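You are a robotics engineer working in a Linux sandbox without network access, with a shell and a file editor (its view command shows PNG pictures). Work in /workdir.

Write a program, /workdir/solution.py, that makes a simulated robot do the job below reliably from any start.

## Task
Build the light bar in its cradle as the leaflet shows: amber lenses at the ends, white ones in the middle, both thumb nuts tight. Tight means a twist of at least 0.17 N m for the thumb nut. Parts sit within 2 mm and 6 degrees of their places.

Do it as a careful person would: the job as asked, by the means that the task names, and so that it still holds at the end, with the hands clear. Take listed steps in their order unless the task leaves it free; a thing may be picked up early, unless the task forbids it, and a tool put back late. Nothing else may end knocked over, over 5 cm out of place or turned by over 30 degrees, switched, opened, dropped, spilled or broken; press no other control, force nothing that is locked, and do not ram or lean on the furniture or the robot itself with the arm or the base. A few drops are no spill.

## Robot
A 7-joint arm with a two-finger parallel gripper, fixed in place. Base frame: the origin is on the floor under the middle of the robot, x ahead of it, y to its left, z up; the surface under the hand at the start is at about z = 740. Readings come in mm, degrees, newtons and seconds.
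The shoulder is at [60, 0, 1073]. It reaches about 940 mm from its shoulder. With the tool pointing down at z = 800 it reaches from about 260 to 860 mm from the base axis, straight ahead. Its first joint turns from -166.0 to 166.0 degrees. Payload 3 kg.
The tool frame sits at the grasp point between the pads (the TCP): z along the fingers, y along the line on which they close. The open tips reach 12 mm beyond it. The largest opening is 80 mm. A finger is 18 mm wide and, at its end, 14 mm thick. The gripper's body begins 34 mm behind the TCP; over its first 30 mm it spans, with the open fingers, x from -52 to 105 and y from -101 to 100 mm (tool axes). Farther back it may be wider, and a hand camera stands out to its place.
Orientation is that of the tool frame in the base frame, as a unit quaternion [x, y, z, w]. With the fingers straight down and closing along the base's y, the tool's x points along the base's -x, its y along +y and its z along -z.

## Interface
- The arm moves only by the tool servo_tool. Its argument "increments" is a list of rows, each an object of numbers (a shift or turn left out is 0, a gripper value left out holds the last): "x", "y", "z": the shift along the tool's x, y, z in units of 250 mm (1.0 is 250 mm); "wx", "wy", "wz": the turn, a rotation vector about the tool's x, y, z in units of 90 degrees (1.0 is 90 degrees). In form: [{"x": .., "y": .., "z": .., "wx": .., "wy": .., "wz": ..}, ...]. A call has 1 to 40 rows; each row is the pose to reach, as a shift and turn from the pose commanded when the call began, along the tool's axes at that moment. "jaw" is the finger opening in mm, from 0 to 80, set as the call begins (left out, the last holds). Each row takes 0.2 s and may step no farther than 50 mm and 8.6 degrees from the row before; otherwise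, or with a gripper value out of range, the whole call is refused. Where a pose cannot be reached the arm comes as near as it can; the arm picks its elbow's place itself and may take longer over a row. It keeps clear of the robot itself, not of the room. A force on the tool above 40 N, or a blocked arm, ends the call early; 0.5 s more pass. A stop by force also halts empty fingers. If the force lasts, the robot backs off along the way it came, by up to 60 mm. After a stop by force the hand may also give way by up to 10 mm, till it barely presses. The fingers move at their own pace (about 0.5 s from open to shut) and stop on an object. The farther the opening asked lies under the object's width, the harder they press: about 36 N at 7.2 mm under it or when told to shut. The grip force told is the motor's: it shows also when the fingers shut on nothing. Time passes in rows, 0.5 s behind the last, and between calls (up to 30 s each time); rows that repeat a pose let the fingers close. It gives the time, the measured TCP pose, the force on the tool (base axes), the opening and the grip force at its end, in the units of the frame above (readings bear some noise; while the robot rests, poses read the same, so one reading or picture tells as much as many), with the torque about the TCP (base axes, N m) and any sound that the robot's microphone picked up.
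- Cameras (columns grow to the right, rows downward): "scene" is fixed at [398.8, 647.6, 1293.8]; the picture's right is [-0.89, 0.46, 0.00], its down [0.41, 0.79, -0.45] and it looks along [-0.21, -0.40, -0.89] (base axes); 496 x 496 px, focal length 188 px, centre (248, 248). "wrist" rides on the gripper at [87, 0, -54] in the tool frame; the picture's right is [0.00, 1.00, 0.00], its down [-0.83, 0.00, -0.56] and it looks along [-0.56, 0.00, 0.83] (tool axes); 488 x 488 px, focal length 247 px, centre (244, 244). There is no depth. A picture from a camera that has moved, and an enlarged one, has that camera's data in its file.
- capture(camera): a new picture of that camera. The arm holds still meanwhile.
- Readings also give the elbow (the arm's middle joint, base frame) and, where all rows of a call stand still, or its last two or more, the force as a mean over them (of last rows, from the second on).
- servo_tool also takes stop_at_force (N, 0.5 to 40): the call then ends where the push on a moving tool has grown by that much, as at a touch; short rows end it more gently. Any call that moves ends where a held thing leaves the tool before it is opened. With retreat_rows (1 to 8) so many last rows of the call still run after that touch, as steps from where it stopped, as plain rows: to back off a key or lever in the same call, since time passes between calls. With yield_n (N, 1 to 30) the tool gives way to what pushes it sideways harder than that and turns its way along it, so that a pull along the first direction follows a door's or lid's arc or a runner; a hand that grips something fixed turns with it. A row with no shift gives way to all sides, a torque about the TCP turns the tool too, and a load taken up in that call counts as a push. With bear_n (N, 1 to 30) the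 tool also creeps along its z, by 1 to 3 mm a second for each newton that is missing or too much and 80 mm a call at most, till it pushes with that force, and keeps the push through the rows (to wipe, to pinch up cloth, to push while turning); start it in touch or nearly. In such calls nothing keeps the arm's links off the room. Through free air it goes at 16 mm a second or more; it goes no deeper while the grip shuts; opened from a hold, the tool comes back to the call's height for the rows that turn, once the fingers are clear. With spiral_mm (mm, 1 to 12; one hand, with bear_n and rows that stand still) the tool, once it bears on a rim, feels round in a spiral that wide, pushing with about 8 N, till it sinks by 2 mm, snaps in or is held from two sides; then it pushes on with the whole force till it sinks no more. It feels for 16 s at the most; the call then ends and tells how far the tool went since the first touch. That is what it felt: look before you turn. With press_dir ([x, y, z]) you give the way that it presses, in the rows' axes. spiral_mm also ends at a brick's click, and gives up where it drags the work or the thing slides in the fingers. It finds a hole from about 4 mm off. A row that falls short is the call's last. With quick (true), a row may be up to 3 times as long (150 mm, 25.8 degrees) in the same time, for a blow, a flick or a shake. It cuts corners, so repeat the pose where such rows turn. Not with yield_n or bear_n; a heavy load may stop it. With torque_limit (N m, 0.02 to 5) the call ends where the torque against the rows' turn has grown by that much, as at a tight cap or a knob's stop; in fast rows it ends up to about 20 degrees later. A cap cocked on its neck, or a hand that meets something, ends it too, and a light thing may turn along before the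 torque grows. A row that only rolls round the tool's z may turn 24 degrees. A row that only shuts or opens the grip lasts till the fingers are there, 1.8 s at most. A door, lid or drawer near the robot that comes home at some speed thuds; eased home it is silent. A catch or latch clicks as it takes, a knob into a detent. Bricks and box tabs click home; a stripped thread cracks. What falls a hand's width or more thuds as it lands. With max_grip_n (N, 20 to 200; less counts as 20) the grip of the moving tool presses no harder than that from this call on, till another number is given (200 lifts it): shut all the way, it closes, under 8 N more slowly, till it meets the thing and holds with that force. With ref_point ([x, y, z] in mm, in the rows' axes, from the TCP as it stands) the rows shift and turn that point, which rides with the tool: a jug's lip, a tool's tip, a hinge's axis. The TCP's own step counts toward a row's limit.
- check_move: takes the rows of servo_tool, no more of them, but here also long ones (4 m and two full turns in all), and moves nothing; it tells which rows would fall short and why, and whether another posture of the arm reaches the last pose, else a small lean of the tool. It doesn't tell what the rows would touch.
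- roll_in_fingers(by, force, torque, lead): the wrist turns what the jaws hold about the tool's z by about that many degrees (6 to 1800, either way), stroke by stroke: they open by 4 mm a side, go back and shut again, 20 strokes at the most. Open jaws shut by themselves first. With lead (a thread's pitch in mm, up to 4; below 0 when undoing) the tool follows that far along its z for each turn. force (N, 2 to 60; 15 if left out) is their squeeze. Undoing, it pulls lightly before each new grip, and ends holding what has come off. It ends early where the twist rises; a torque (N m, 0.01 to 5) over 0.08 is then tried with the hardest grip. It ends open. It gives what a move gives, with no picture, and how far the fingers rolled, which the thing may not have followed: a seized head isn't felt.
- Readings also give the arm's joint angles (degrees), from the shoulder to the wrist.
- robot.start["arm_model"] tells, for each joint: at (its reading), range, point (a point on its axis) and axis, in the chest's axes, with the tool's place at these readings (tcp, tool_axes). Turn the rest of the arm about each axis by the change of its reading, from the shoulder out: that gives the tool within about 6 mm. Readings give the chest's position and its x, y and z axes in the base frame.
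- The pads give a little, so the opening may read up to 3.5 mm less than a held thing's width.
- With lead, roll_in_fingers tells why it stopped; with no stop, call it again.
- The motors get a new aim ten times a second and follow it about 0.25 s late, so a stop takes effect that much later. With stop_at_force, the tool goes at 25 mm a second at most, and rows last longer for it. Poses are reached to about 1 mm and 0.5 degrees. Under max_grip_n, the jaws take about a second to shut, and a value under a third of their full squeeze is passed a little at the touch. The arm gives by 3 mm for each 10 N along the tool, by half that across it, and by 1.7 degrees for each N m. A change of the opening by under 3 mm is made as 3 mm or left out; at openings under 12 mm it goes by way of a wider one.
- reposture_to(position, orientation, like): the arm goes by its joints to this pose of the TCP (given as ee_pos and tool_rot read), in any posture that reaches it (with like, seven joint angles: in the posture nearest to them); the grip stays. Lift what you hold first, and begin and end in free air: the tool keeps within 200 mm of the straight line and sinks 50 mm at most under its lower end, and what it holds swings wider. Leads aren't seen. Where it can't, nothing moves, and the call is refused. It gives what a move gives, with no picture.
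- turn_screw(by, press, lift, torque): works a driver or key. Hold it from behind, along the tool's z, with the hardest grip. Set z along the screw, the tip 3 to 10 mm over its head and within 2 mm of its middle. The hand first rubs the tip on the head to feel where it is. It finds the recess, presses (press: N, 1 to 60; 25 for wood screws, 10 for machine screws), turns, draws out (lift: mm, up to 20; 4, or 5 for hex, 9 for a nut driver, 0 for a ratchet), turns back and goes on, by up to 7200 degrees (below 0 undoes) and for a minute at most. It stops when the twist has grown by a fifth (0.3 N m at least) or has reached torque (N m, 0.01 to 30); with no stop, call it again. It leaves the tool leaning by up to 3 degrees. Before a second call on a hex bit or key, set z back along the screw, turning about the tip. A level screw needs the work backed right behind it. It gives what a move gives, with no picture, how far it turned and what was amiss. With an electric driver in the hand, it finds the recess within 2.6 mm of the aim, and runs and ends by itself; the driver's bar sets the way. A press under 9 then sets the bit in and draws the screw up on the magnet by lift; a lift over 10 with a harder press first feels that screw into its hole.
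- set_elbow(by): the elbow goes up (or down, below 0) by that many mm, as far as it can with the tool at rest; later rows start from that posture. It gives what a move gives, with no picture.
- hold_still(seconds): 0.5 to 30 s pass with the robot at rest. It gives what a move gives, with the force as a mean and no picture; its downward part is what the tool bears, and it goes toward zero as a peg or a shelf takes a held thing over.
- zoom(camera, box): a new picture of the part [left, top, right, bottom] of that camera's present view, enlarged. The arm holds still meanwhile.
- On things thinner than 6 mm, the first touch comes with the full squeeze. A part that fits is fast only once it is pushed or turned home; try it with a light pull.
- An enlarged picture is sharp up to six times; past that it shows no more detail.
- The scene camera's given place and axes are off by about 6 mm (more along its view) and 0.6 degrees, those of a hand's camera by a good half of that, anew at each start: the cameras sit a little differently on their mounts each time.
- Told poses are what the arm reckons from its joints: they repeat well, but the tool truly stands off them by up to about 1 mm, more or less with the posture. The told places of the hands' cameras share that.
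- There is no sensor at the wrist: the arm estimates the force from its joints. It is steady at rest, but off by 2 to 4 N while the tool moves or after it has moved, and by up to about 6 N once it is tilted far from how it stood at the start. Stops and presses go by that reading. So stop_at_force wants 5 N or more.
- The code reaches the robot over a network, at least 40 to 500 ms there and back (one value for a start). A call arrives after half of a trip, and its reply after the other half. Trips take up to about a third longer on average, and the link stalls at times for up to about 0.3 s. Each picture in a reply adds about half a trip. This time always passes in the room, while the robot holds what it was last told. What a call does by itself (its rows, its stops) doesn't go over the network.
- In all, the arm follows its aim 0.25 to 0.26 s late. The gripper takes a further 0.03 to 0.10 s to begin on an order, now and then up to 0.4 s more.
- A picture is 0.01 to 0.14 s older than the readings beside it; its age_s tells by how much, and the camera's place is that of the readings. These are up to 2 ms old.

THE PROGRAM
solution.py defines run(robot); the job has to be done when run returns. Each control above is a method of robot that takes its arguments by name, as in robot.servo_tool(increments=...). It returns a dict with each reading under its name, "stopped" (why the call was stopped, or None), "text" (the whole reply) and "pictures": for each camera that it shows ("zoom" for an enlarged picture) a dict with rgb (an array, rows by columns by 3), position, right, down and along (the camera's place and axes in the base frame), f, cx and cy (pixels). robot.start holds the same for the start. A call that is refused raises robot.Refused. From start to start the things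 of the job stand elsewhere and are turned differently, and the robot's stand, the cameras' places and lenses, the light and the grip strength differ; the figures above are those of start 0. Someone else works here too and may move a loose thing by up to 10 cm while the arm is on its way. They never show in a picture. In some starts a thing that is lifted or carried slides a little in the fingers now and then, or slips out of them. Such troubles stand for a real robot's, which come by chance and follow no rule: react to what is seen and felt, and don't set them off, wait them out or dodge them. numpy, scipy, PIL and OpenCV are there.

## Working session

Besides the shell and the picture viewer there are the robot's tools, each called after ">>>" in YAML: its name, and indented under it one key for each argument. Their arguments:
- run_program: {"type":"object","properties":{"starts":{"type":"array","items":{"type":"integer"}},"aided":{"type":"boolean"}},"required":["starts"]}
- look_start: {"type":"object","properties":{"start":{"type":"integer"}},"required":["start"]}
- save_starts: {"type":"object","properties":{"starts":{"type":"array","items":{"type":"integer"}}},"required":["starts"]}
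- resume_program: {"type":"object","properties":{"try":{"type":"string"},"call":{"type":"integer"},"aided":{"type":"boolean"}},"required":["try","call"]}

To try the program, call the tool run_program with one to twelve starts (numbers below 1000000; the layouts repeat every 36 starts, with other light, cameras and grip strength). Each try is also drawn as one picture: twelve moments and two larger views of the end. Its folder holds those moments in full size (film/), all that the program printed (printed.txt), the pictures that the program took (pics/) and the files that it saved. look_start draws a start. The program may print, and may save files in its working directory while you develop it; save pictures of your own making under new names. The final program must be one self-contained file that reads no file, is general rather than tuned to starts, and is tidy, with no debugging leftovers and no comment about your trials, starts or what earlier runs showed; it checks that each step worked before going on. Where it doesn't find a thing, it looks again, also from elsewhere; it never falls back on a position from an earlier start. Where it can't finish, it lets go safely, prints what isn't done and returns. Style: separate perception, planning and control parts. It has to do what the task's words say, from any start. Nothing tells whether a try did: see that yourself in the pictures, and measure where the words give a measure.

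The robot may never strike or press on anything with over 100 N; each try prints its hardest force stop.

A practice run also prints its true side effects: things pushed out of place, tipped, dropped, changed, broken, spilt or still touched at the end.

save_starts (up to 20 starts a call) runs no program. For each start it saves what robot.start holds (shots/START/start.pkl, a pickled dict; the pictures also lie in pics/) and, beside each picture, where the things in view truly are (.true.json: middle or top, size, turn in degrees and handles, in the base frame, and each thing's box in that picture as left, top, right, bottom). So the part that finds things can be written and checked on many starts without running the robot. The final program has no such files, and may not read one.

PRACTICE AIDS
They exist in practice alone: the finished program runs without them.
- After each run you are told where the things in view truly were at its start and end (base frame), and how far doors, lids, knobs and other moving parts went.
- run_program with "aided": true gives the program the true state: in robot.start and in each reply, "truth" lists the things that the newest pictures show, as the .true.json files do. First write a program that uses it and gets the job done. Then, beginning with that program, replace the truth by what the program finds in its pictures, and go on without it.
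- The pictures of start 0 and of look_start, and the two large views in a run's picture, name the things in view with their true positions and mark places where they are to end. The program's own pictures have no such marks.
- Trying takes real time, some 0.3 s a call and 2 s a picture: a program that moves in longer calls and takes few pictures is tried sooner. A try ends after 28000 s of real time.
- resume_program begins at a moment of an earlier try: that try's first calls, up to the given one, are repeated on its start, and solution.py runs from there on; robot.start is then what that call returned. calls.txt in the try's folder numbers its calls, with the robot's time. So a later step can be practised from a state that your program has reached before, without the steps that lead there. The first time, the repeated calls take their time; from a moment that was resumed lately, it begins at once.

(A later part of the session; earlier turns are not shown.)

```bash
cd /workdir && cat src/36_stray.py src/38_calib.py src/40_bench.py src/50_kin.py
```

```text
def edge_maps(picture, shrink, known):
    """For twelve directions: where the shrunk picture has such an edge, and no known part has."""
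    small = cv2.resize(picture.rgb, None, fx=1 / shrink, fy=1 / shrink, interpolation=cv2.INTER_AREA)
    across, down = (cv2.Sobel(np.log(small + 12), -1, *order) / 8 for order in ((1, 0), (0, 1)))
    strength = np.linalg.norm(np.hypot(across, down), axis=2) + 1e-6
    maps = np.float32([np.linalg.norm(down * np.cos(angle) - across * np.sin(angle), axis=2)
                       for angle in np.arange(12) * np.pi / 12])
    maps = (maps / strength) ** 16 * ramp(strength, 0.02, 0.06)
    for part in known:
        edges = transform(part.pose, part.kind.shape.edges)
        ends = picture.project(edges[picture.shows(edges.mean(1), faces_of(known))]) / shrink
        for line, direction in zip(np.rint(ends).astype(int).tolist(), directions(ends)):
            cv2.line(maps[direction], *line, 0, 3)
    maps = ndimage.gaussian_filter(ndimage.maximum_filter(maps, (1, 2, 2)), (0, 1, 1))
    return maps - 0.7 * ndimage.gaussian_filter(maps, (0, 8, 8))


def directions(ends):
    across, down = (ends[:, 1] - ends[:, 0]).T
    return np.rint(np.arctan2(down, across) * 12 / np.pi).astype(int) % 12


def stray_poses(picture, kind, middle, known):
    """Poses about a place, however tilted or raised, whose edges lie on those of the picture."""
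    cell, ray = (3.0 if kind.long else 1.2), middle - picture.eye
    shrink = cell * picture.focal / np.linalg.norm(ray)
    maps = edge_maps(picture, shrink, known)
    pad = int(2.5 * (kind.radius + 20) / cell)
    shifted = np.lib.stride_tricks.sliding_window_view(
        np.pad(maps, ((0, 0), (pad, pad), (pad, pad))), maps.shape[1:], (1, 2))
    tilts, options = range(-45, 46, 15), []
    for z, yaw, roll, pitch in itertools.product(
            (15, 42, 68), np.arange(0, kind.symmetry, 4 if kind.long else 10), tilts,
            (-12, 0, 12) if kind.long else tilts):
        centre = picture.eye + ray * (TABLE_Z + z - picture.eye[2]) / ray[2]
        frame = pose(*centre, yaw=yaw) @ pose(roll=roll, pitch=pitch) @ pose(z=-kind.size[2] / 2)
        eye = transform(inverse(frame), picture.eye)
        edges = kind.shape.edges[~hidden(kind.shape.edges.mean(1), eye, kind.shape.faces)]
        ends = (picture.project(transform(frame, edges)) - picture.project(centre)) / shrink
        columns, rows = np.clip(np.rint(ends.mean(1)).astype(int) + pad, 0, 2 * pad).T
        scores = shifted[directions(ends), rows, columns].sum(0) / (len(edges) + 15)
        row, column = np.unravel_index(scores.argmax(), scores.shape)
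        towards = picture.ray((np.array([column, row]) + 0.5) * shrink - 0.5)
        swing = pose(*picture.eye, *np.degrees(np.cross(unit(ray), towards))) @ pose(*-picture.eye)
        options.append((scores.max(), swing @ frame))
    return [frame for _, frame in sorted(options, key=lambda option: -option[0])[:40]]


def find_stray(pictures, kind, middle, known):
    """A part that fell near a place and lies on other things, from two pictures; None if unseen."""
    options = []
    for first, second in itertools.permutations(pictures):
        spread = (8, 5, 10, 8, 5, 2) if kind.long else (3, 3, 10, 8, 8, 6)
        fits = [match(first, kind.shape, guess, spread)
                for guess in stray_poses(first, kind, middle, known)]
        for fit in sorted(fits, key=lambda fit: -fit.evidence)[:6]:
            ray = unit(fit.pose[:3, 3] - first.eye)
            other = max((match(second, kind.shape, pose(*ray * depth) @ fit.pose, (2, 2, 2, 4, 4, 2))
                         for depth in range(-18, 19, 6)), key=lambda found: found.evidence)
            both = [match(view, kind.shape, other.pose, (1, 1, 1.5, 2, 2, 1)) for view in pictures]
            if (all(found.seen for found in both) and right_colour(first, kind, other.pose)
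                    and not any(np.linalg.norm(part.pose[:3, 3] - other.pose[:3, 3]) < 8
                                for part in known if part.kind is not CRADLE)):
                options.append((sum(found.evidence for found in both), other.pose))
                note('stray', twist(other.pose), [round(found.support, 2) for found in both])  #DEV
    return Part(kind, max(options, key=lambda option: option[0])[1], 1.0) if options else None


def match_fingers(picture):
    """Where the pads seem to be; any offset from the tool is the camera's own."""
    pads = Shape()
    pads.edges = hand_shape(picture.opening).edges
    picture.screen = pads.faces
    return match(picture, pads, picture.tool, (3.5, 3.5, 4, 0.3, 0.3, 0.3))


def whitener(fit, slack):
    """The matrix that turns an error in a fitted pose into standard deviations."""
    covariance = np.linalg.inv(fit.information + 1e-6 * np.eye(6)) + np.diag(np.square(slack))
    return np.linalg.inv(np.linalg.cholesky(covariance))


def calibrate(finger_views, cradle_views):
    """The wrist camera's true mount and the cradle's pose, from (picture, match) pairs."""
    first = cradle_views[0][1].pose
    level = pose(*first[:2, 3], TABLE_Z, yaw=heading(first))
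    slacks = [np.repeat([0.08, 0.1], 3)] * len(finger_views)
    slacks += [np.repeat([0.3, 0.05], 3)] * len(cradle_views)
    views = [(picture.tool, inverse(picture.camera) @ fit.pose, whitener(fit, slack))
             for (picture, fit), slack in zip(finger_views + cradle_views, slacks)]

    def errors(values):
        mount, cradle = TOLD_MOUNT @ pose(*values[:6]), level @ pose(*values[6:])
        rows = [values / (4, 4, 4, 0.4, 0.4, 0.4, 50, 50, 1.0, 0.1, 0.1, 10)]
        for index, (tool, seen, weight) in enumerate(views):
            body = tool if index < len(finger_views) else cradle
            rows.append(weight @ twist(inverse(tool @ mount @ seen) @ body))
        return np.concatenate(rows)

    best = least_squares(errors, least_squares(errors, np.zeros(12)).x, loss="soft_l1", f_scale=2).x
    calibrate.errors = errors(best)  #DEV
    return TOLD_MOUNT @ pose(*best[:6]), level @ pose(*best[6:])


def table_tint(pictures, cradle):
    """The table's colour, from a band around the cradle."""
    points = level_grid((-205, -65), (205, 65), 5.0, 0.0).reshape(-1, 3)
    band = transform(cradle, points[(abs(points[:, :2]) > (183, 48)).any(1)])
    samples = [view.sample(view.project(band))[view.shows(band)] for view in pictures]
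    return np.median(tints(np.concatenate(samples)), 0)


class Eye:
    """Takes pictures with the wrist camera, from wherever the arm stands."""

    def __init__(self, robot, arm):
        self.robot, self.arm = robot, arm
        self.mount, self.table_tint = TOLD_MOUNT, None
        self.lens = robot.start["pictures"]["wrist"]

    def wide(self):
        return self.picture(self.robot.capture(camera="wrist")["pictures"]["wrist"])

    def close(self, points):
        """An enlarged picture of the square that holds these points."""
        local = transform(inverse(self.arm.tool @ self.mount), points)
        full = len(self.lens["rgb"])
        pixels = np.clip(full / 2 + self.lens["f"] * local[:, :2] / np.maximum(local[:, 2:], 1),
                         0, full)
        side = int(max(np.ptp(pixels, axis=0).max(), full / 4))
        corner = np.clip((pixels.min(0) + pixels.max(0) - side) / 2, 0, full - side).astype(int)
        return self._zoom(np.r_[corner, corner + side].tolist())

    def around(self, frame, reach):
        """An enlarged picture of the table under a frame."""
        angles = np.arange(8) * np.pi / 4
        rim = frame[:2, 3] + reach * np.c_[np.cos(angles), np.sin(angles)]
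        return self.close(np.c_[rim, np.full(8, TABLE_Z + 25)])

    def halves(self):
        """Two enlarged pictures of the view above the fingers."""
        full = len(self.lens["rgb"])
        side = int(0.62 * full)
        return [self._zoom([left, 10, left + side, 10 + side]) for left in (0, full - side)]

    def _zoom(self, box):
        return self.picture(self.robot.zoom(camera="wrist", box=box)["pictures"]["zoom"])

    def picture(self, data):
        return Picture(data, self.mount, self.arm.opening, self.table_tint)


class Bench:
    """What is known to stand on the table. The bar's frame is that of the seated heat sink."""

    def __init__(self, cradle, steps):
        self.cradle = Part(CRADLE, cradle)
        self.bar = cradle @ pose(z=CRADLE_FLOOR)
        self.scenery, self.loose, self.refuted = [Part(SURROUNDINGS, cradle)], [], []
        self.steps, self.done = steps, []

    def wanted(self, kind):
        return sum(step.kind is kind and step not in self.done for step in self.steps)

    def stock(self, kind):
        """The surest sightings of a kind, as many as are still wanted."""
        parts = [part for part in self.loose if part.kind is kind]
        return sorted(parts, key=lambda part: -part.quality)[:self.wanted(kind)]

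    def seated(self, step):
        return Part(step.kind, self.bar @ pose(step.x, 0, step.z))

    @property
    def built(self):
        return [self.cradle, *map(self.seated, self.done)]

    def everything(self, but=None):
        return [part for part in self.scenery + self.built + self.loose if part is not but]

    def spot(self, wides, halves):
        """Add the wanted parts that the pictures show: long ones from afar, small ones enlarged."""
        faces = faces_of(self.scenery + self.built)
        for kind in filter(self.wanted, LOOSE_KINDS):
            for picture in wides if kind.long else halves:
                for part in find(picture, kind, faces):
                    against = self.built + (self.refuted if part.quality < FAIR else [])
                    if part.quality > FAINT and not any(overlap(part, other) for other in against):
                        self.enter(part)
        self.loose = [part for part in self.loose
                      if part.quality > FAIR or part in self.stock(part.kind)]
        note('bench', [(p.kind.name, *p.pose[:2, 3].round().tolist(), round(float(p.quality), 2)) for p in self.loose])  #DEV

    def enter(self, part):
        rivals = [other for other in self.loose if overlap(part, other)]
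        if all(other.quality < part.quality for other in rivals):
            self.loose = [other for other in self.loose if other not in rivals] + [part]

    def forget_missing(self, picture):
        """Strike off the loose parts that should be in plain view and are not."""
        for part in list(self.loose):
            if picture.shows(corners(part)[4:], faces_of(self.everything(part))).all():
                fit = match(picture, part.kind.shape, part.pose, STANDING)
                if not fit.seen and fit.support * colour_score(picture, part.kind, fit.pose) < FAINT:
                    self.loose.remove(part)

    def confirm(self, picture, part):
        """Sharpen a loose part's pose from close by, or strike it off if it is not there."""
        faces = faces_of(self.everything(part))
        fit = fit_standing(picture, part.kind, part.pose, STANDING, faces)
        if fit.support < 0.65:
            wide = match_widely(picture, part.kind.shape, fit.pose, (8, 8, 4, 6, 6, 12), faces)
            moved = Part(part.kind, wide.pose)
            guess = moved.pose if moved.astray else moved.levelled().pose
            other = fit_standing(picture, part.kind, guess, STANDING, faces)
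            fit = other if other.evidence > 1.2 * fit.evidence else fit
        note('look', twist(inverse(part.pose) @ fit.pose), round(fit.support, 2), fit.pieces)  #DEV
        if fit.seen and right_colour(picture, part.kind, fit.pose, faces):
            part.pose, part.quality = fit.pose, max(part.quality, fit.support)
            return True
        self.loose.remove(part)
        self.refuted.append(part)
        return False

    def measure_bar(self, picture, others=()):
        """Follow the heat sink, which has a little play in the cradle."""
        faces = faces_of([part for part in [*self.built, *others] if part.kind is not SINK])
        fit = match(picture, SINK.shape, self.bar, (0.5, 0.5, 0.2, 0.05, 0.05, 0.15), faces)
        if fit.support > 0.6:
            x, y, *_, yaw = twist(inverse(self.cradle.pose) @ fit.pose)
            self.bar = self.cradle.pose @ pose(x, y, CRADLE_FLOOR, yaw=yaw)
        note('bar', twist(inverse(self.cradle.pose) @ fit.pose), round(fit.support, 2), fit.pieces)  #DEV

    def measure_seat(self, picture, step, held):
        """Where to aim: between the part's place on the bar and the part that it rests on."""
        if self.done:
            self.measure_bar(picture, [held])
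        seat = self.seated(step).pose
        if step.base:
            base = self.seated(step.base)
            others = [self.seated(other) for other in self.done if other is not step.base]
            fit = match(picture, base.kind.shape, base.pose, (0.7, 0.7, 0.3, 0.1, 0.1, 0.7),
                        faces_of([held, *others]))
            note('base', twist(inverse(base.pose) @ fit.pose), round(fit.support, 2), fit.pieces)  #DEV
            if fit.support > 0.6:
                x, y, *_, yaw = twist(inverse(base.pose) @ fit.pose) / 2
                seat = seat @ pose(x, y, yaw=yaw)
        return seat

    def measure_placed(self, picture, step):
        """How a placed part sits against its place on the bar; None if it is not seen there."""
        seat = self.seated(step).pose
        others = [self.cradle, *(self.seated(other) for other in self.done if other is not step)]
        fit = match_widely(picture, step.kind.shape, seat, (2, 2, 4, 2, 2, 3), faces_of(others))
        note('placed', twist(inverse(seat) @ fit.pose), round(fit.support, 2), fit.pieces)  #DEV
        if fit.seen and (step.kind is COVER or right_colour(picture, step.kind, fit.pose)):
            return inverse(seat) @ fit.pose
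        return None

# ======================================================================================
# Planning
# ======================================================================================

def tool_pose(position, yaw, tilt=0.0, side=0.0):
    """The tool pointing down. At yaw 0 the camera is on the -x side.

    Tilt lifts the camera; side lifts one finger above the other.
    """
    return pose(*position, yaw=yaw) @ pose(roll=side) @ pose(pitch=180 + tilt)


def tool_leans(tool):
    """The tilt and the side of a tool pose."""
    return np.degrees([np.arctan2(tool[2, 0], -tool[2, 2]), np.arcsin(tool[2, 1])])


class Kinematics:
    """The arm's own model, used to choose postures that stay clear of the joint limits."""

    def __init__(self, start):
        model = start["arm_model"]
        chest = pose(*start["chest position"])
        chest[:3, :3] = np.transpose(start["chest axes"])
        self.zero = np.array(model["at"], float)
        self.low, self.high = np.array(model["range"], float).T
        self.points = transform(chest, model["point"])
        self.axes = np.array(model["axis"]) @ chest[:3, :3].T
        tool = pose(*model["tcp"])
        tool[:3, :3] = np.transpose(model["tool_axes"])
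        self.tool = chest @ tool
        self.shoulder, elbow, wrist = self.points[[0, 3, 5]]
        self.stretch = np.linalg.norm(elbow - self.shoulder) + np.linalg.norm(wrist - elbow)
        self.wrist = transform(inverse(self.tool), wrist)

    def polar(self, frame):
        """Distance and bearing from the shoulder, seen from above."""
        x, y = frame[:2, 3] - self.shoulder[:2]
        return float(np.hypot(x, y)), float(np.degrees(np.arctan2(y, x)))

    def place(self, distance, bearing, z):
        x, y, _ = self.shoulder + rotation([0, 0, bearing])[:, 0] * distance
        return np.array([x, y, z])

    def wrist_turn(self, tool):
        """Roughly what the last joint reads at this pose."""
        middle = (self.low[6] + self.high[6]) / 2
        return middle + wrap(self.polar(tool)[1] - heading(tool) - middle)

    def forward(self, joints):
        moved, points, axes = np.eye(4), [], []
        for point, axis, angle in zip(self.points, self.axes, joints - self.zero):
            points.append(transform(moved, point))
            axes.append(moved[:3, :3] @ axis)
            moved[:3, :3] = moved[:3, :3] @ rotation(axis * angle)
            moved[:3, 3] = points[-1] - moved[:3, :3] @ point
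        return moved @ self.tool, np.array(points), np.array(axes)

    def posture(self, tool, swings=(0, 15, -15, 30, -30)):
        """Joint angles for a pose, with the elbow as upright as may be; None if out of reach."""
        x, y, z = transform(inverse(tool), self.shoulder)
        if np.hypot(np.hypot(x, y) - np.hypot(*self.wrist[:2]), z - self.wrist[2]) > self.stretch:
            return None
        margin = np.array([3, 3, 3, 1, 3, 3, 4])
        for swing in swings:
            joints = self._solve(tool, swing)
            if joints is None:
                return None
            if (joints > self.low + margin).all() and (joints < self.high - margin).all():
                return joints if joints[3] > 34 else None
        return None

    def _solve(self, tool, swing):
        joints = np.array([self.polar(tool)[1] - swing, 25, swing, 120, 0, 35,
                           self.wrist_turn(tool)])
        free = [0, 1, 3, 4, 5, 6]
        for _ in range(30):
            reached, points, axes = self.forward(joints)
            turn = cv2.Rodrigues(tool[:3, :3] @ reached[:3, :3].T)[0].ravel()
            error = np.r_[tool[:3, 3] - reached[:3, 3], 300 * turn]
            if np.linalg.norm(error) < 0.3:
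                return joints
            jacobian = np.c_[np.cross(axes, reached[:3, 3] - points), 300 * axes][free].T
            step = np.linalg.solve(jacobian.T @ jacobian + 25 * np.eye(6), jacobian.T @ error)
            joints[free] += np.degrees(step) * min(1, 0.35 / abs(step).max())
        return None
```

```bash
cd /workdir && cat src/55_plan.py src/70_arm.py
```

```text
@dataclass(eq=False)
class Step:
    """Put a part at x and z on the bar. It meets its first guide at entry above that seat."""
    kind: Kind
    x: float
    z: float
    entry: float
    base: "Step | None" = None

    def __str__(self):
        return self.kind.name + (f" at {self.x:+.0f} mm" if self.x else "")


def leaflet_steps():
    modules = [Step(MODULE, x, 24, 7) for x in SPOTS_X]
    reflectors = [Step(REFLECTOR, module.x, 34, 4, module) for module in modules]
    colours = AMBER_LENS, WHITE_LENS, WHITE_LENS, AMBER_LENS
    return [Step(SINK, 0, 0, 12), Step(DRIVER, 0, 24, 7), *modules, *reflectors,
            *(Step(kind, base.x, 46, 5, base) for kind, base in zip(colours, reflectors)),
            *(Step(BLOCK, end * STUD_X, 24, STUD_TOP - 24) for end in ENDS), Step(COVER, 0, 25, 34),
            *(Step(NUT, end * STUD_X, 62, STUD_TOP - 62) for end in ENDS)]


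def is_home(kind, offset):
    """Whether a part with this offset from its seat is in; a nut need only rest on its thread."""
    if offset is None or gap(offset, pose()) > 2.2:
        return False
    highest = corners(Part(kind, offset))[:4, 2].max()
    return highest < THREAD + 2 if kind is NUT else highest < 2.8 and abs(heading(offset)) < 5


@cache
def surface_points(kind):
    """Points all over a kind's faces, to keep the hand clear of."""
    spacing = 12.0 if kind.size[0] > 400 else 5.0
    clouds = []
    for a, b, c, d in kind.shape.faces:
        u, v = (np.linspace(0, 1, int(np.linalg.norm(side) / spacing) + 2)[:, None]
                for side in (b - a, d - a))
        near, far = a + u * (b - a), d + u * (c - d)
        clouds.append((near + v[:, None] * (far - near)).reshape(-1, 3))
    points = np.concatenate(clouds)
    return points[np.unique(np.rint(points / 2.5), axis=0, return_index=True)[1]]


def cloud_of(parts, near=None):
    cloud = np.concatenate([transform(part.pose, surface_points(part.kind)) for part in parts])
    return cloud if near is None else cloud[np.hypot(*(cloud[:, :2] - near[:2, 3]).T) < 280]


def finger_boxes(opening):
    """One finger as boxes (x0, x1, y0, y1, z0, z1) in the tool frame."""
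    inner = opening / 2
    return np.array([(-9, 9, inner, inner + 14.5, -6, TIP_REACH),
                     (-10, 10, inner + 3, inner + 22, -14, -6),
                     (-11, 11, inner + 3, inner + 28, -35, -14)])


BODY_BOXES = np.array([(-24, 24, 0, 101, -64, -34), (-52, 34, 0, 104, -110, -48),
                       (34, 107, 0, 48, -110, -36), (-75, 75, 0, 75, -330, -110)])
BODY_CORNERS = np.array([corner for box in BODY_BOXES for corner in
                         itertools.product(box[:2], (-box[3], box[3]), box[4:])])


def box_clearance(boxes, points):
    """Least distance from the points to the boxes; below zero inside."""
    beyond = np.maximum(boxes[:, None, ::2] - points, points - boxes[:, None, 1::2])
    distances = np.linalg.norm(np.maximum(beyond, 0), axis=2) + np.minimum(beyond.max(2), 0)
    return float(distances.min(initial=50.0))


def clearance(tool, opening, cloud):
    """Room around the hand. Its body, known less exactly than the fingers, needs 2 mm more."""
    points = transform(inverse(tool), cloud)
    points[:, 1] = abs(points[:, 1])
    points = points[(abs(points[:, 0]) < 135) & (points[:, 1] < 135) & (points[:, 2] < 40)]
    body = min(box_clearance(BODY_BOXES, points[points[:, 2] < -5]),
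               transform(tool, BODY_CORNERS)[:, 2].min() - TABLE_Z)
    return min(body - 2, box_clearance(finger_boxes(opening), points[abs(points[:, 0]) < 35]))


def reachable(kinematics, tool):
    """Whether the arm can come down to this pose from above."""
    return all(kinematics.posture(raised(tool, height)) is not None for height in (-3, 75))


def lifted_clear(tools, opening, cloud, room):
    """The least lift that leaves this much room around the hand at all of these poses."""
    lift = 0
    while lift < 300 and any(clearance(raised(tool, lift), opening, cloud) < room for tool in tools):
        lift += 10
    return lift


@dataclass
class Grasp:
    """A way to take a part. An awkward one only serves to move it to a better spot."""
    tool: np.ndarray
    width: float
    awkward: bool
    cost: float
    opening: float = 0.0


def tip_corners(width):
    """The inner corners of the finger tips when shut on this width, then the outer ones when open."""
    return ring_corners([ring(9, width / 2 + out, TIP_REACH) for out in (0, 21)]).reshape(-1, 3)


def grasp_effort(kind, turn, tilt, side, shift, lift):
    """Least for an upright hand that closes across the bar, in the middle of the part."""
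    skew = 0 if kind is NUT else abs(wrap(turn, 90))
    if shift and (skew > 15 or kind is NUT or kind.size[turn % 180 in (75, 90, 105)] < 30):
        return np.inf
    return (abs(tilt) + 8 * (tilt < 0) + 4 * abs(side) + abs(shift) + 1.2 * lift
            + 25 * bool(turn % kind.symmetry) + {0: 0, 15: 35, 30: 55, 45: 40}[skew])


@cache
def grasp_options(kind):
    """All ways to take a part, in its own frame, easiest first."""
    points, options = surface_points(kind), []
    wall = kind.size[2] - 4 * (kind is MODULE)
    for turn, shift in itertools.product(range(0, 360, 180 if kind.long else 15), (0, 8, -8)):
        frame = pose(yaw=turn) @ pose(shift)
        local = abs(transform(inverse(frame), points))
        width = 2 * local[local[:, 0] < 12, 1].max()
        tips = tip_corners(width)
        for tilt, side, lift in itertools.product((0, 10, -10, 20, -20, 30, -30, 40),
                                                  (0, 4, -4, 9, -9, 16, -16), (0, 4, 7)):
            cost = grasp_effort(kind, turn, tilt, side, shift, lift)
            tool = frame @ tool_pose((0, 0, 0), 0, tilt, side) @ pose(z=-5)
            heights = transform(tool, tips)[:, 2]
            lift += max(kind.grip_z - tool[2, 3], 1.7 - heights.min())
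            if cost < np.inf and lift + heights[:4].reshape(2, 2).min(1).max() < wall - 3.5:
                handy = (kind is NUT or turn % 90 == 0) and -10 <= tilt <= 20 and abs(side) < 7
                options.append(Grasp(raised(tool, lift), width, not handy, cost))
    return sorted(options, key=lambda option: option.cost)


def plan_grasp(kinematics, part, cloud, now, failed):
    """The easiest grasp within reach: roomy, near the present pose, and unlike those that failed."""
    best = None
    for option in grasp_options(part.kind):
        if best and option.cost + 50 / 7 >= best.cost:
            break
        tool = part.pose @ option.tool
        lift = max(0, TABLE_Z + 1.2 - transform(tool, tip_corners(option.width))[:, 2].min())
        if lift > 2.5:
            continue
        tool = raised(tool, lift)
        cost = option.cost + 0.02 * abs(kinematics.wrist_turn(tool) - kinematics.wrist_turn(now))
        cost += min(angle_between(tool, now) / 4, 2) + part.astray * abs(tool_leans(tool)).sum() / 2
        cost += 30 * sum(gap(tool, other) < 20 and angle_between(tool, other) < 8 for other in failed)
        for slack in 7, 3.5:
            opening = option.width + 2 * slack
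            room = min(clearance(tool, opening, cloud), slack)
            if room > 0.5 and not (best and best.cost <= cost + 50 / room):
                if reachable(kinematics, tool):
                    best = Grasp(tool, option.width, option.awkward, cost + 50 / room, opening)
            if not -3 < room < slack:
                break
    return best


def plan_descent(part, tool):
    """Tool poses that bring the open fingers down along the part's sides, slowly at the end."""
    across = part.pose[:3, np.argmax(abs(tool[:3, 1] @ part.pose[:3, :2]))]
    upward = unit(np.array([0, 0, 1]) - across[2] * across)
    poses = [pose(*upward * height) @ tool for height in (34, 4, 2, 0)]
    return [raised(poses[0], 10), *poses]


def squared(kind, held, opening):
    """A held part's pose, turned flat against the pads if the opening shows that it has done so."""
    across = held[1, :2]
    sides = [axis for axis in (0, 1) if abs(opening - kind.size[axis]) < 1.5]
    if kind is NUT or not sides:
        return held
    axis = max(sides, key=lambda side: abs(across[side]))
    return held @ pose(yaw=wrap(np.degrees(np.arctan2(across[1], across[0])) - 90 * axis, 180))


def plan_placing(kinematics, step, seat, held, opening, cloud):
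    """The held part's frame, renamed by its symmetry so that the hand fits; None if it cannot.

    The camera is best kept over the middle of the bar, away from the studs.
    """
    options = []
    for turn in np.arange(0, 360, step.kind.symmetry):
        tool = seat @ inverse(held @ pose(yaw=turn))
        room = clearance(raised(tool, 2), opening + 2, cloud)
        outward = np.sign(step.x + 1) * (inverse(seat) @ tool)[0, 0]
        if room > 0 and (abs(tool_leans(tool)) < (25, 7)).all():
            options.append((min(room, 3) - outward, turn, tool))
    for _, turn, tool in sorted(options, key=lambda option: -option[0]):
        if reachable(kinematics, tool):
            return held @ pose(yaw=turn)
    return None


def setting_down(kind, held, spot):
    """The tool pose that stands a held part on a spot, or as nearly so as the hand can lean."""
    tool = spot @ inverse(held)
    tool = tool_pose(tool[:3, 3], heading(tool), *np.clip(tool_leans(tool), (-20, -16), (40, 16)))
    lowest = min(corners(Part(kind, tool @ held))[:, 2].min(),
                 transform(tool, BODY_CORNERS)[:, 2].min() - 6)
    return raised(tool, TABLE_Z - lowest)


def plan_parking(kinematics, bench, kind, held, tool):
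    """A free spot by the cradle where a held part can be set down, to be taken anew."""
    cloud = cloud_of(bench.everything())
    half_x, half_y = np.array(kind.size[:2]) / 2 + (10 if kind.long else 22)
    footprint = np.array([(-half_x, half_x, -half_y, half_y, -5, 80)])
    grip, options = pose(z=-TABLE_Z) @ setting_down(kind, held, pose(z=TABLE_Z)), []
    for x, y, yaw in itertools.product(range(-400, 401, 25), range(-150, 151, 20),
                                       range(0, 360, 180 if kind.long else 45)):
        spot = bench.cradle.pose @ pose(x, y, yaw=yaw)
        if kind.long or 340 < kinematics.polar(spot)[0] < 720:
            roll = abs(kinematics.wrist_turn(spot @ grip) - kinematics.wrist_turn(tool))
            options.append((gap(spot, tool) + roll, spot))
    free = (spot for _, spot in sorted(options, key=lambda option: option[0])
            if box_clearance(footprint, transform(inverse(spot), cloud)) > 0
            and clearance(spot @ grip, 70, cloud) > 3 and reachable(kinematics, spot @ grip))

    def effort(spot):
        grasp = plan_grasp(kinematics, Part(kind, spot), cloud, spot @ grip, [])
        return grasp.cost + gap(spot, tool) / 50 if grasp else np.inf

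    return min(itertools.islice(free, 20), key=effort, default=None)


def route(kinematics, start, goal):
    """A path of tool poses that bends around the robot and keeps within the wrist's range."""
    first, last = (np.array([*kinematics.polar(tool), tool[2, 3], kinematics.wrist_turn(tool),
                             *tool_leans(tool)]) for tool in (start, goal))
    _, sweep, _, roll, *leans = last - first
    count = int(max(gap(start, goal) / 30, np.linalg.norm([sweep - roll, *leans]) / 7.4)) + 2
    return [tool_pose(kinematics.place(distance, bearing, z), bearing - wrist, tilt, side)
            for distance, bearing, z, wrist, tilt, side in np.linspace(first, last, count)]


def routes_over_table(kinematics, start, goal, kind, cloud):
    """Routes with their costs, cheapest first: short, and over bare table rather than the work."""
    things, options = cKDTree(cloud[:, :2]), []
    detours = [] if kind.long else itertools.product((95, 150), range(0, 360, 20))
    for reach, way in (0, 0), *detours:
        via = pose(*rotation([0, 0, way])[:, 0] * reach) @ goal
        if reach and not 320 < kinematics.polar(via)[0] < 720:
            continue
        path = route(kinematics, start, via) + route(kinematics, via, goal)[1:] * bool(reach)
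        points = np.array([tool[:2, 3] for tool in path])
        exposed = ramp(things.query(points[1:])[0], kind.radius + 15, kind.radius - 10)
        options.append((np.linalg.norm(np.diff(points, axis=0), axis=1) @ (1 + 4 * exposed), path))
    return sorted(options, key=lambda option: option[0])


def plan_carry(kinematics, start, goal, kind, held, cloud):
    """A low route on which the held part and the hand pass just clear of what stands below."""
    best, best_cost = None, np.inf
    for cost, path in routes_over_table(kinematics, start, goal, kind, cloud):
        if cost > best_cost:
            break
        heights = []
        for tool in path:
            lowest = min(corners(Part(kind, tool @ held))[:, 2].min(), tool[2, 3] - 15)
            flat = Part(kind, tool @ held).levelled().pose
            below = (abs(transform(inverse(flat), cloud)[:, :2]) < np.array(kind.size[:2]) / 2 + 25)
            lift = cloud[below.all(1), 2].max(initial=TABLE_Z + 35) + 16 + 14 * kind.long - lowest
            heights.append(tool[2, 3] + lift + lifted_clear([raised(tool, lift)], 60, cloud, 8))
        heights[-1] = max(heights[-1], goal[2, 3])
        heights = ndimage.grey_dilation(heights, structure=[-40, -20, 0, 0, 0, -20, -40],
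                                        mode="nearest")
        path = [raised(tool, z - tool[2, 3]) for tool, z in zip(path, heights)]
        cost += 4 * (heights.max() - heights[-1])
        cost += 300 * sum(kinematics.posture(tool) is None for tool in path[1::3])
        if cost < best_cost:
            best, best_cost = path, cost
    return best + [goal]


def plan_entry(step, seat, held, wobble):
    """Tool poses that lower a part into its seat: slowly at both ends, wobbling at the first."""
    if wobble:
        sway = (0, 0, 0.5) if step.kind.long else (wobble, wobble, 0)
        phases = np.arange(12) * np.pi / 3
        start = [pose(sway[0] * np.cos(phase), sway[1] * np.sin(phase), height,
                      yaw=sway[2] * np.sin(phase))
                 for phase, height in zip(phases, step.entry + np.linspace(1, -3, 12))]
    else:
        start = [pose(z=step.entry + height) for height in (1, -1, -3)]
    finish = [pose(z=height) for height in (5, 3, 1, -1, -3) if height < step.entry - 3]
    offsets = [pose(z=step.entry + 15), pose(z=step.entry + 3), *start, *finish]
    return [seat @ offset @ inverse(held) for offset in offsets]


# ======================================================================================
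# Control
# ======================================================================================

TRAVEL_Z = TABLE_Z + 140


class Arm:
    """Moves the tool, and keeps track of the commanded pose from which all rows are reckoned."""

    def __init__(self, robot, kinematics):
        self.robot, self.kinematics = robot, kinematics
        self.reading = robot.start
        self.aim, self.asked_opening = self.tool, self.opening

    @property
    def tool(self):
        frame = pose(*self.reading["ee_pos"])
        frame[:3, :3] = Rotation.from_quat(self.reading["tool_rot"]).as_matrix()
        return frame

    @property
    def opening(self):
        return self.reading["gripper_width"]

    @property
    def holding(self):
        return self.opening - self.asked_opening > 4

    def follow(self, waypoints, pause=0, **options):
        """Go straight through the waypoints; false if the arm was stopped or fell short."""
        poses = [self.aim] * pause + subdivide([self.aim, *waypoints], 40, 8)
        names, scale = ("x", "y", "z", "wx", "wy", "wz"), np.repeat([250.0, 90.0], 3)
        self.asked_opening = options.get("jaw", self.asked_opening)
        while poses:
            changes = [twist(inverse(self.aim) @ aim) for aim in poses[:40]]
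            changes = list(itertools.takewhile(lambda row: np.linalg.norm(row[3:]) < 165, changes))
            rows = [dict(zip(names, (change / scale).tolist())) for change in changes]
            path, poses = [self.aim, *poses[:len(rows)]], poses[len(rows):]
            if not self._note(self.robot.servo_tool(increments=rows, **options), path):
                return False
        return True

    def jaws(self, opening):
        return self.follow([], pause=3, jaw=float(np.clip(opening, 0, 80)))

    def rise(self, z=TRAVEL_Z, **options):
        """Go straight up, and a little outward where the robot's own body is near."""
        distance, bearing = self.kinematics.polar(self.aim)
        lift = z - self.aim[2, 3]
        if lift > 1:
            top = raised(self.aim, lift)
            top[:3, 3] = self.kinematics.place(max(distance, 320), bearing, z)
            self.follow([raised(self.aim, min(lift, 75)), top], **options)

    def swing(self, goal):
        """Go by the joints, which also brings the elbow back upright."""
        joints = self.kinematics.posture(goal)
        if joints is None:
            return False
        try:
            return self._note(self.robot.reposture_to(
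                position=goal[:3, 3].tolist(), like=joints.tolist(),
                orientation=Rotation.from_matrix(goal[:3, :3]).as_quat().tolist()), [goal, goal])
        except self.robot.Refused as refusal:
            note('!! refused', refusal)  #DEV
            return False

    def travel(self, goal, cloud=np.zeros((0, 3))):
        """Take the empty hand to a pose, passing well above the points of the cloud."""
        distance, bearing = self.kinematics.polar(goal)
        above = goal.copy()
        above[:3, 3] = self.kinematics.place(max(distance, 320), bearing, TRAVEL_Z)
        path = route(self.kinematics, raised(self.aim, TRAVEL_Z - self.aim[2, 3]), above)
        height = TRAVEL_Z + lifted_clear(path, 80, cloud, 22)
        above[2, 3] = max(height, goal[2, 3])
        self.rise(height)
        if not (self.swing(above) or self.follow(route(self.kinematics, self.aim, above))):
            return False
        return np.allclose(above, goal) and self.opening > 75 or self.follow([goal], jaw=80.0)

    def roll(self, **options):
        self.reading = self.robot.roll_in_fingers(**options)
        self.aim, self.asked_opening = self.tool, self.opening
        return self.reading["stopped"] or ""

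    def _note(self, reading, path):
        """Keep a reply and work out the commanded pose; true if the move ran to its end."""
        self.reading = reading
        stopped = reading["stopped"] or ""
        if "on the row's line" in stopped:
            fine = subdivide(path, 0.3, 0.3)
            self.aim = min(fine, key=lambda aim: np.linalg.norm(aim[:3, 3] - reading["ee_pos"]))
        else:
            self.aim = path[-1]
        error = twist(inverse(self.aim) @ self.tool)
        short = np.linalg.norm(error[:3]) > 6 or np.linalg.norm(error[3:]) > 3
        short = short or "as far as the arm can" in reading["text"]
        if short or stopped and "on the row's line" not in stopped:
            note('!! stop', error, [l for l in reading['text'].split('\n') if l.split(':')[0] not in QUIET])  #DEV
            self.aim = self.tool
        return not (stopped or short)


def subdivide(waypoints, step, turn):
    """Poses along straight lines through the waypoints, leaving out the first."""
    poses = []
    for start, end in zip(waypoints, waypoints[1:]):
        change = twist(inverse(start) @ end)
        parts = max(np.linalg.norm(change[:3]) / step, np.linalg.norm(change[3:]) / turn)
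        count = max(1, int(np.ceil(parts)))
        poses += [start @ pose(*change * (index + 1) / count) for index in range(count)]
    return poses
```

```bash
cd /workdir && cat src/80_build.py; cat dev/tail.py dev/nonut.py
```

```text
class Scout:
    """Takes the empty hand about to look at the table."""

    def __init__(self, robot, kinematics, arm, eye):
        self.robot, self.kinematics, self.arm, self.eye = robot, kinematics, arm, eye

    def find_cradle(self):
        for picture in self._overviews():
            cradle = self._cradle_in([picture])
            if cradle is not None:
                return cradle
        raise Stuck("the cradle is nowhere to be seen")

    def _cradle_in(self, pictures, otherwise=None):
        """The cradle's rough pose, with y pointing away from the robot."""
        found = [part for picture in pictures for part in find(picture, CRADLE, extent=900.0)]
        best = max(found, key=lambda part: part.quality, default=None)
        if best is None or best.quality < FAIR:
            return otherwise
        across = self.kinematics.polar(best.pose)[1] - 90
        note('rough cradle', twist(best.pose), best.quality)  #DEV
        return pose(*best.pose[:2, 3], TABLE_Z, yaw=across + wrap(heading(best.pose) - across, 180))

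    def _overviews(self):
        yield Picture(self.robot.start["pictures"]["scene"])
        yield self.eye.wide()
        self.arm.rise(TABLE_Z + 300)
        start = self.arm.tool
        for turn in -90, 0, 90, 180:
            self.arm.swing(tool_pose(start[:3, 3], self.kinematics.polar(start)[1] + turn))
            yield self.eye.wide()
            yield Picture(self.robot.capture(camera="scene")["pictures"]["scene"])

    def tour(self, cradle, stops=(300, 60, -180, -420), turn=180):
        """Wide and enlarged pictures from high above the line of the cradle."""
        wides, halves = [], []
        self.arm.rise(TABLE_Z + 290)
        places = [cradle @ pose(x) for x in stops]
        if gap(places[0], self.arm.tool) > gap(places[-1], self.arm.tool):
            places.reverse()
        for distance, bearing in map(self.kinematics.polar, places):
            position = self.kinematics.place(min(distance, 700), bearing, TABLE_Z + 290)
            self.arm.travel(tool_pose(position, heading(cradle) + turn, 20))
            wides.append(self.eye.wide())
            halves += self.eye.halves()
        return wides, halves

    def calibrate_camera(self, cradle):
        """Look at the fingers and, from three sides, at the cradle. Gives the cradle's pose."""
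        finger_views, cradle_views = [], []
        for turn, x, z in (180, 60, 140), (90, 0, 160), (0, -60, 140):
            self.arm.travel(tool_pose(transform(cradle, (x, 0, z)), heading(cradle) + turn))
            for opening in (20, 80) if len(finger_views) < 2 else ():
                self.arm.jaws(opening)
                span = [(20, -opening / 2 - 25, 0), (-20, opening / 2 + 25, 0)]
                picture = self.eye.close(transform(self.arm.tool, span))
                fit = match_fingers(picture)
                note('fingers', fit.support)  #DEV
                if fit.support > 0.6:
                    finger_views.append((picture, fit))
                    self.eye.mount = inverse(fit.pose) @ picture.camera
            picture = self.eye.close(corners(Part(CRADLE, cradle), 15))
            fit = match_widely(picture, CRADLE.shape, cradle, (10, 10, 4, 1, 1, 2))
            note('cradle', fit.support, fit.pieces)  #DEV
            if fit.support > SEEN:
                cradle_views.append((picture, fit))
                cradle = pose(*fit.pose[:2, 3], TABLE_Z, yaw=heading(fit.pose))
        if not cradle_views or len(finger_views + cradle_views) < 3:
            raise Stuck("the hand camera could not be calibrated")
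        self.eye.mount, cradle = calibrate(finger_views, cradle_views)
        self.eye.table_tint = table_tint([picture for picture, _ in cradle_views], cradle)
        note('mount', twist(inverse(TOLD_MOUNT) @ self.eye.mount), twist(cradle), abs(calibrate.errors[12:]).max())  #DEV
        return cradle

    def explore(self, steps):
        cradle = self.find_cradle()
        views = self.tour(cradle)
        bench = Bench(self.calibrate_camera(self._cradle_in(views[0], cradle)), steps)
        wides, halves = ([self.eye.picture(view.data) for view in group] for group in views)
        leaflet = find_leaflet(wides, bench.cradle.pose)
        bench.scenery += [leaflet] if leaflet.quality > 10 else []
        bench.spot(wides, halves)
        return bench

    def go_above(self, bench, frame, height, turn):
        """Bring the camera to look down on a place, from the side that the turn gives."""
        distance, bearing = self.kinematics.polar(frame)
        position = self.kinematics.place(np.clip(distance, 330, 720), bearing, TABLE_Z + height)
        goal, cloud = tool_pose(position, bearing + turn, 20), cloud_of(bench.everything())
        self.arm.travel(raised(goal, lifted_clear([goal], 80, cloud, 12)), cloud)

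    def look_over(self, bench, frame):
        """Bring the table around a place up to date."""
        self.go_above(bench, frame, 220, 180 * (self.kinematics.polar(frame)[0] > 480))
        wide = self.eye.wide()
        bench.forget_missing(wide)
        bench.spot([wide], self.eye.halves() + [self.eye.around(frame, 130)])

    def seek_stray(self, bench, kind, frame):
        """Look from two sides for a part that fell on other things; true if it was found."""
        middle, pictures = np.r_[frame[:2, 3], TABLE_Z + 30], []
        for turn in 90, -90:
            self.go_above(bench, frame, 240 if kind.long else 160, turn)
            pictures.append(self.eye.around(pose(*middle), kind.radius + 80))
        part = find_stray(pictures, kind, middle, bench.built + [
            part for part in bench.loose if part.quality > FAIR])
        bench.loose += [part if part.astray else part.levelled()] if part else []
        return part is not None

    def search(self, bench, kind):
        """Look over the whole table from new places, then over the bar, till a part turns up."""
        for stops, turn in ((330, 150, -30, -210, -390, -520), 180), ((300, 100, -100, -300), 90):
            bench.spot(*self.tour(bench.cradle.pose, stops, turn))
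            if bench.stock(kind):
                return
        if not any(self.seek_stray(bench, kind, bench.bar @ pose(x)) for x in (0, -120, 120)):
            raise Stuck(f"no {kind.name} is to be found")


@dataclass
class Load:
    """What the fingers hold; held is its pose in the tool frame."""
    kind: Kind
    held: np.ndarray
    width: float
    awkward: bool


class Builder:
    """Works through the leaflet, checking each step before the next."""

    def __init__(self, robot):
        self.kinematics = Kinematics(robot.start)
        self.arm = Arm(robot, self.kinematics)
        self.eye = Eye(robot, self.arm)
        self.scout = Scout(robot, self.kinematics, self.arm, self.eye)
        self.todo, self.failed = leaflet_steps(), []
        self.bench = self.load = None

    def build(self):
        self.bench = self.bench or self.scout.explore(list(self.todo))
        for _ in range(len(self.todo) + 6):
            checkpoint(self)  #DEV
            if self.todo[0].kind is COVER:
                self.inspect()
            step = self.todo[0]
            self.fit(step)
            self.bench.done.append(step)
            if step.kind is NUT:
                self.tighten(step)
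            self.todo.pop(0)
            if not self.todo:
                return
        raise Stuck("parts keep coming out of their places")

    def fit(self, step):
        self.failed = []
        for _ in range(10):
            try:
                if not self.load:
                    self.pick(*self.approach(step.kind))
                    if not self.load.awkward and self.place(step):
                        return
                self.park()
            except Trouble as trouble:
                print(f"{step}: {trouble}")
                note('!! trouble', trouble)  #DEV
                if not (self.load and self.arm.holding) and self.recover(step):
                    return
        raise Stuck(f"the {step} could not be fitted")

    def recover(self, step):
        """Look afresh where something went wrong; true if a lost part fell into its place."""
        place, lost, known = self.arm.tool, self.load, self.bench.stock(step.kind)
        self.let_go()
        if lost and gap(place, self.bench.seated(step).pose) < 40 and self.sits(step):
            return True
        self.scout.look_over(self.bench, place)
        if lost and not any(part.quality > 0.55 and all(gap(part.pose, old.pose) > 15 for old in known)
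                            for part in self.bench.stock(step.kind)):
            self.bench.loose = [part for part in self.bench.loose if part.kind is not step.kind
                                or any(gap(part.pose, old.pose) < 15 for old in known)]
            if not self.scout.seek_stray(self.bench, step.kind, place):
                self.scout.look_over(self.bench, place)
        return False

    # ---- Picking ----

    def grasp_for(self, part):
        cloud = cloud_of(self.bench.everything(part), near=part.pose)
        return plan_grasp(self.kinematics, part, cloud, self.arm.tool, self.failed)

    def choose(self, kind):
        """The part to take, and its grasp: one that fell on something, or else the easiest."""
        if not self.bench.stock(kind):
            self.scout.search(self.bench, kind)
        return min(((part, self.grasp_for(part)) for part in self.bench.stock(kind)),
                   key=lambda pair: pair[1].cost - 1000 * pair[0].astray if pair[1] else np.inf)

    def approach(self, kind):
        """Hover over a part and see it from close by. Gives the part and the grasp for it."""
        for _ in range(5):
            part, grasp = self.choose(kind)
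            if grasp and self.hover(grasp, 90 if kind.long else 55):
                if self.bench.confirm(self.eye.close(corners(part, 25)), part):
                    grasp = self.grasp_for(part)
                    if grasp and angle_between(self.arm.tool, grasp.tool) < 8:
                        return part, grasp
                    continue
            note('!! no approach', grasp is not None, twist(part.pose))  #DEV
            self.scout.look_over(self.bench, part.pose)
        raise Trouble(f"no {kind.name} can be got at")

    def hover(self, grasp, height):
        cloud, goal = cloud_of(self.bench.everything()), raised(grasp.tool, height)
        arrived = self.arm.travel(raised(goal, lifted_clear([goal], 80, cloud, 6)), cloud)
        self.failed += [] if arrived else [grasp.tool]
        return arrived

    def pick(self, part, grasp):
        note('grasp', part.pose[:2, 3], round(self.kinematics.polar(part.pose)[0]), 'leans', tool_leans(grasp.tool).round(), round(grasp.opening), round(grasp.cost), grasp.awkward)  #DEV
        self.failed.append(grasp.tool)
        if not self.arm.follow(plan_descent(part, grasp.tool), jaw=grasp.opening, stop_at_force=8):
            if np.linalg.norm(self.arm.tool[:3, 3] - grasp.tool[:3, 3]) > 2.5:
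                raise Trouble("the fingers did not get down to the part")
            self.arm.follow([raised(self.arm.tool, 1.5)])
        squeeze = (min(part.kind.size[:2]) if grasp.awkward else grasp.width) - 10
        self.arm.jaws(squeeze) or self.arm.jaws(squeeze)
        state(self.arm, 'shut')  #DEV
        if not self.arm.holding or self.arm.opening > grasp.width + 3:
            raise Trouble("the fingers did not close on the part")
        self.failed.pop()
        self.bench.loose.remove(part)
        held = squared(part.kind, inverse(self.arm.tool) @ part.pose, self.arm.opening)
        self.load = Load(part.kind, held, self.arm.opening, grasp.awkward)

    # ---- Carrying ----

    def held_part(self):
        return Part(self.load.kind, self.arm.tool @ self.load.held, 1.0)

    def check_grip(self):
        if not self.arm.holding:
            raise Trouble("the part slipped out of the fingers")

    def carry(self, goal):
        for _ in range(2):
            arrived = self.arm.follow(plan_carry(
                self.kinematics, self.arm.aim, goal, self.load.kind, self.load.held,
                cloud_of(self.bench.everything())))
            self.check_grip()
            if arrived:
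                return
        raise Trouble("the arm was stopped while carrying")

    def measure_load(self, *also):
        """See how the part sits in the fingers, in a picture that also holds these points."""
        picture = self.eye.close(np.concatenate([corners(self.held_part(), 12), *also]))
        for spread in (4, 3, 4, 4, 6, 3), (9, 3, 9, 8, 18, 6):
            fit = match_widely(picture, self.load.kind.shape, picture.tool @ self.load.held, spread,
                               faces_of(self.bench.built))
            note('held', twist(inverse(picture.tool @ self.load.held) @ fit.pose), round(fit.support, 2), fit.pieces)  #DEV
            if fit.seen:
                self.load.held = inverse(picture.tool) @ fit.pose
                return picture
        self.arm.follow([], pause=1)
        self.check_grip()
        raise Trouble("the part is not seen in the fingers")

    def open_and_rise(self):
        opening = min(max(self.load.width if self.load else 0, self.arm.opening) + 9, 80.0)
        self.arm.rise(max(TRAVEL_Z, self.arm.aim[2, 3] + 2), pause=3, jaw=opening)

    def let_go(self):
        self.open_and_rise()
        self.load = None

    def park(self):
        """Set the held part down on the table."""
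        kind = self.load.kind
        spot = plan_parking(self.kinematics, self.bench, kind, self.load.held, self.arm.tool)
        if spot is None:
            raise Stuck("there is no room to set a part down")
        note('!! park', spot[:3, 3])  #DEV
        self.carry(raised(setting_down(kind, self.load.held, spot), 30))
        with suppress(Trouble):
            self.measure_load()
        self.set_down(setting_down(kind, self.load.held, self.held_part().levelled().pose))

    def set_down(self, goal):
        self.arm.follow([raised(goal, height) for height in range(10, -5, -2)], stop_at_force=8)
        self.bench.enter(self.held_part().levelled())
        self.let_go()

    # ---- Placing ----

    def place(self, step):
        """Seat the held part and let go; false if it has to be taken in another way first."""
        seat = self.bench.seated(step).pose
        for wobble in (0.8 * (step.kind is COVER), 0.8, 1.2, 1.6):
            if not self.turn_to_fit(step, seat):
                return False
            self.carry(raised(seat, max(step.entry + 28, 52)) @ inverse(self.load.held))
            picture = self.measure_load(corners(self.bench.seated(step), 30))
            seat = self.bench.measure_seat(picture, step, self.held_part())
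            hovering = self.load.held
            if not self.turn_to_fit(step, seat):
                return False
            if not np.allclose(hovering, self.load.held):
                continue
            self.arm.follow(plan_entry(step, seat, self.load.held, wobble),
                            stop_at_force=8 + 4 * wobble)
            state(self.arm, 'in')  #DEV
            self.check_grip()
            self.measure_load()
            note('seated', twist(inverse(seat) @ self.held_part().pose))  #DEV
            if is_home(step.kind, inverse(seat) @ self.held_part().pose):
                break
            note('!! not in')  #DEV
        else:
            return False
        self.open_and_rise()
        if not self.sits(step):
            raise Trouble("the part does not sit in its place")
        self.load = None
        return True

    def turn_to_fit(self, step, seat):
        held = plan_placing(self.kinematics, step, seat, self.load.held, self.load.width,
                            cloud_of(self.bench.everything()))
        if held is not None:
            self.load.held = held
        return held is not None

    def placed_offset(self, step):
        return self.bench.measure_placed(self.eye.close(corners(self.bench.seated(step), 20)), step)

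    def sits(self, step):
        """Whether a part is seen in its place, from here or else from another side."""
        for turn in None, 0, 90 if step.x > 0 else -90:
            if turn is not None:
                note('!! look again')  #DEV
                self.scout.go_above(self.bench, self.bench.seated(step).pose, 130, turn)
            if is_home(step.kind, self.placed_offset(step)):
                return True
        return False

    def inspect(self):
        """A last look at the open bar; a part that has come out of its place is to be redone."""
        self.scout.go_above(self.bench, self.bench.bar, 170, 0)
        picture = self.eye.close(corners(self.bench.cradle))
        for step in self.bench.done[::-1]:
            if step.kind in (DRIVER, AMBER_LENS, WHITE_LENS, BLOCK):
                if not (is_home(step.kind, self.bench.measure_placed(picture, step))
                        or self.sits(step)):
                    self.bench.done.remove(step)
                    self.todo.insert(0, step)
                    self.scout.seek_stray(self.bench, step.kind, self.bench.seated(step).pose)

    def tighten(self, step):
        """Run a thumb nut down its stud till it is both on the cover and tight."""
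        stop = ""
        for _ in range(8):
            offset = self.placed_offset(step)
            if offset is None:
                raise Stuck("the thumb nut is not on its stud")
            if "torque asked for" in stop and offset[2, 3] < 1.5:
                return
            middle = transform(self.bench.seated(step).pose @ offset, (0, 0, TIP_REACH + 2.5))
            grip = tool_pose(middle, heading(self.arm.aim))
            self.arm.follow([grip], stop_at_force=8)
            stop = self.arm.roll(by=1800, force=25, torque=NUT_TORQUE, lead=PITCH)
            note('roll', [l for l in self.arm.reading['text'].split('\n') if l.split(':')[0] not in QUIET])  #DEV
        raise Stuck("the thumb nut does not come tight")

    def withdraw(self):
        """Leave nothing in the fingers and take the hand clear of the work."""
        with suppress(Trouble, Stuck):
            if self.load and self.arm.holding:
                self.park()
        if self.load and self.arm.holding:
            self.set_down(raised(self.arm.aim, TABLE_Z - self.held_part().pose[2, 3]))
        self.let_go()
        self.arm.rise(TABLE_Z + 220)


def run(robot):
    builder = Builder(robot)
    try:
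        builder.build()
    except (Stuck, robot.Refused) as reason:
        print(f"Stopped: {reason}. Not done: {', '.join(map(str, builder.todo))}.")
    else:
        print("The light bar is built and both thumb nuts are tight.")
    builder.withdraw()

# ---- dev tail ----
import pickle,time as _time,io
np.set_printoptions(precision=2,suppress=True,linewidth=170)
LOG=open('log.txt','w'); T0=_time.time(); CALLS=[0]; PICS=[]
QUIET={'time_s','tool_rot','joint angles','elbow','chest position','chest axes',"joints allow a turn about the tool's z of",'truth','mean force'}
def note(*a): print(f'[{CALLS[0]} p{len(PICS)}]',*a,file=LOG,flush=True)
def state(a,tag): r=a.reading; note('   ',tag,r['ee_pos'],'F',r['force'],'w',r['gripper_width'],r['finger_force'],(r['stopped'] or '')[:18])
KINDS={k.name:k for k in LOOSE_KINDS+(LEAFLET,SURROUNDINGS)}
def checkpoint(b):
    note('==',b.todo[0],'t',b.arm.reading['time_s'],'real',round(_time.time()-T0))
    P=lambda ps:[(p.kind.name,p.pose,p.quality) for p in ps]
    pickle.dump(dict(mount=b.eye.mount,tint=b.eye.table_tint,cradle=b.bench.cradle.pose,bar=b.bench.bar,scenery=P(b.bench.scenery),loose=P(b.bench.loose),done=len(b.bench.done),aim=b.arm.aim,
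        reading={k:v for k,v in b.arm.reading.items() if k not in('pictures','truth')}),open(f'ck{CALLS[0]:03d}.pkl','wb'))
class Proxy:
    def __init__(s,r): s.r=r; s.start=r.start; s.Refused=r.Refused
    def __getattr__(s,n):
        def f(**k):
            CALLS[0]+=1; out=getattr(s.r,n)(**k)
            if out.get('pictures'):
                PICS.append(1)
                if 'truth' in out: print(len(PICS),[(t['name'],t['centre'],t.get('yaw'),t.get('tilt')) for t in out['truth']],file=open('truth.txt','a'))
            for l in out['text'].split('\n'):
                if any(w in l.lower() for w in('sound','heard','thud','crack','click')): note('!! sound',l)
            return out
        return f
def restore(robot,path):
    c=pickle.load(open(path,'rb')); robot=Proxy(robot); robot.start=pickle.load(open('/workdir/shots/0/start.pkl','rb')); b=Builder(robot); CALLS[0]=int(path[-7:-4])
    b.eye.mount,b.eye.table_tint=c['mount'],c['tint']; b.bench=B=Bench(c['cradle'],list(b.todo)); B.bar=c['bar']
    B.scenery,B.loose=([Part(KINDS[n],p,q) for n,p,q in c[k]] for k in('scenery','loose')); B.done=b.todo[:c['done']]; b.todo=b.todo[c['done']:]
    b.arm.reading,b.arm.aim=c['reading'],c['aim']; return b
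_run=run
def run(robot):
    _run(Proxy(robot)); note('== end real',round(_time.time()-T0))

Builder.tighten=lambda s,st: None
```

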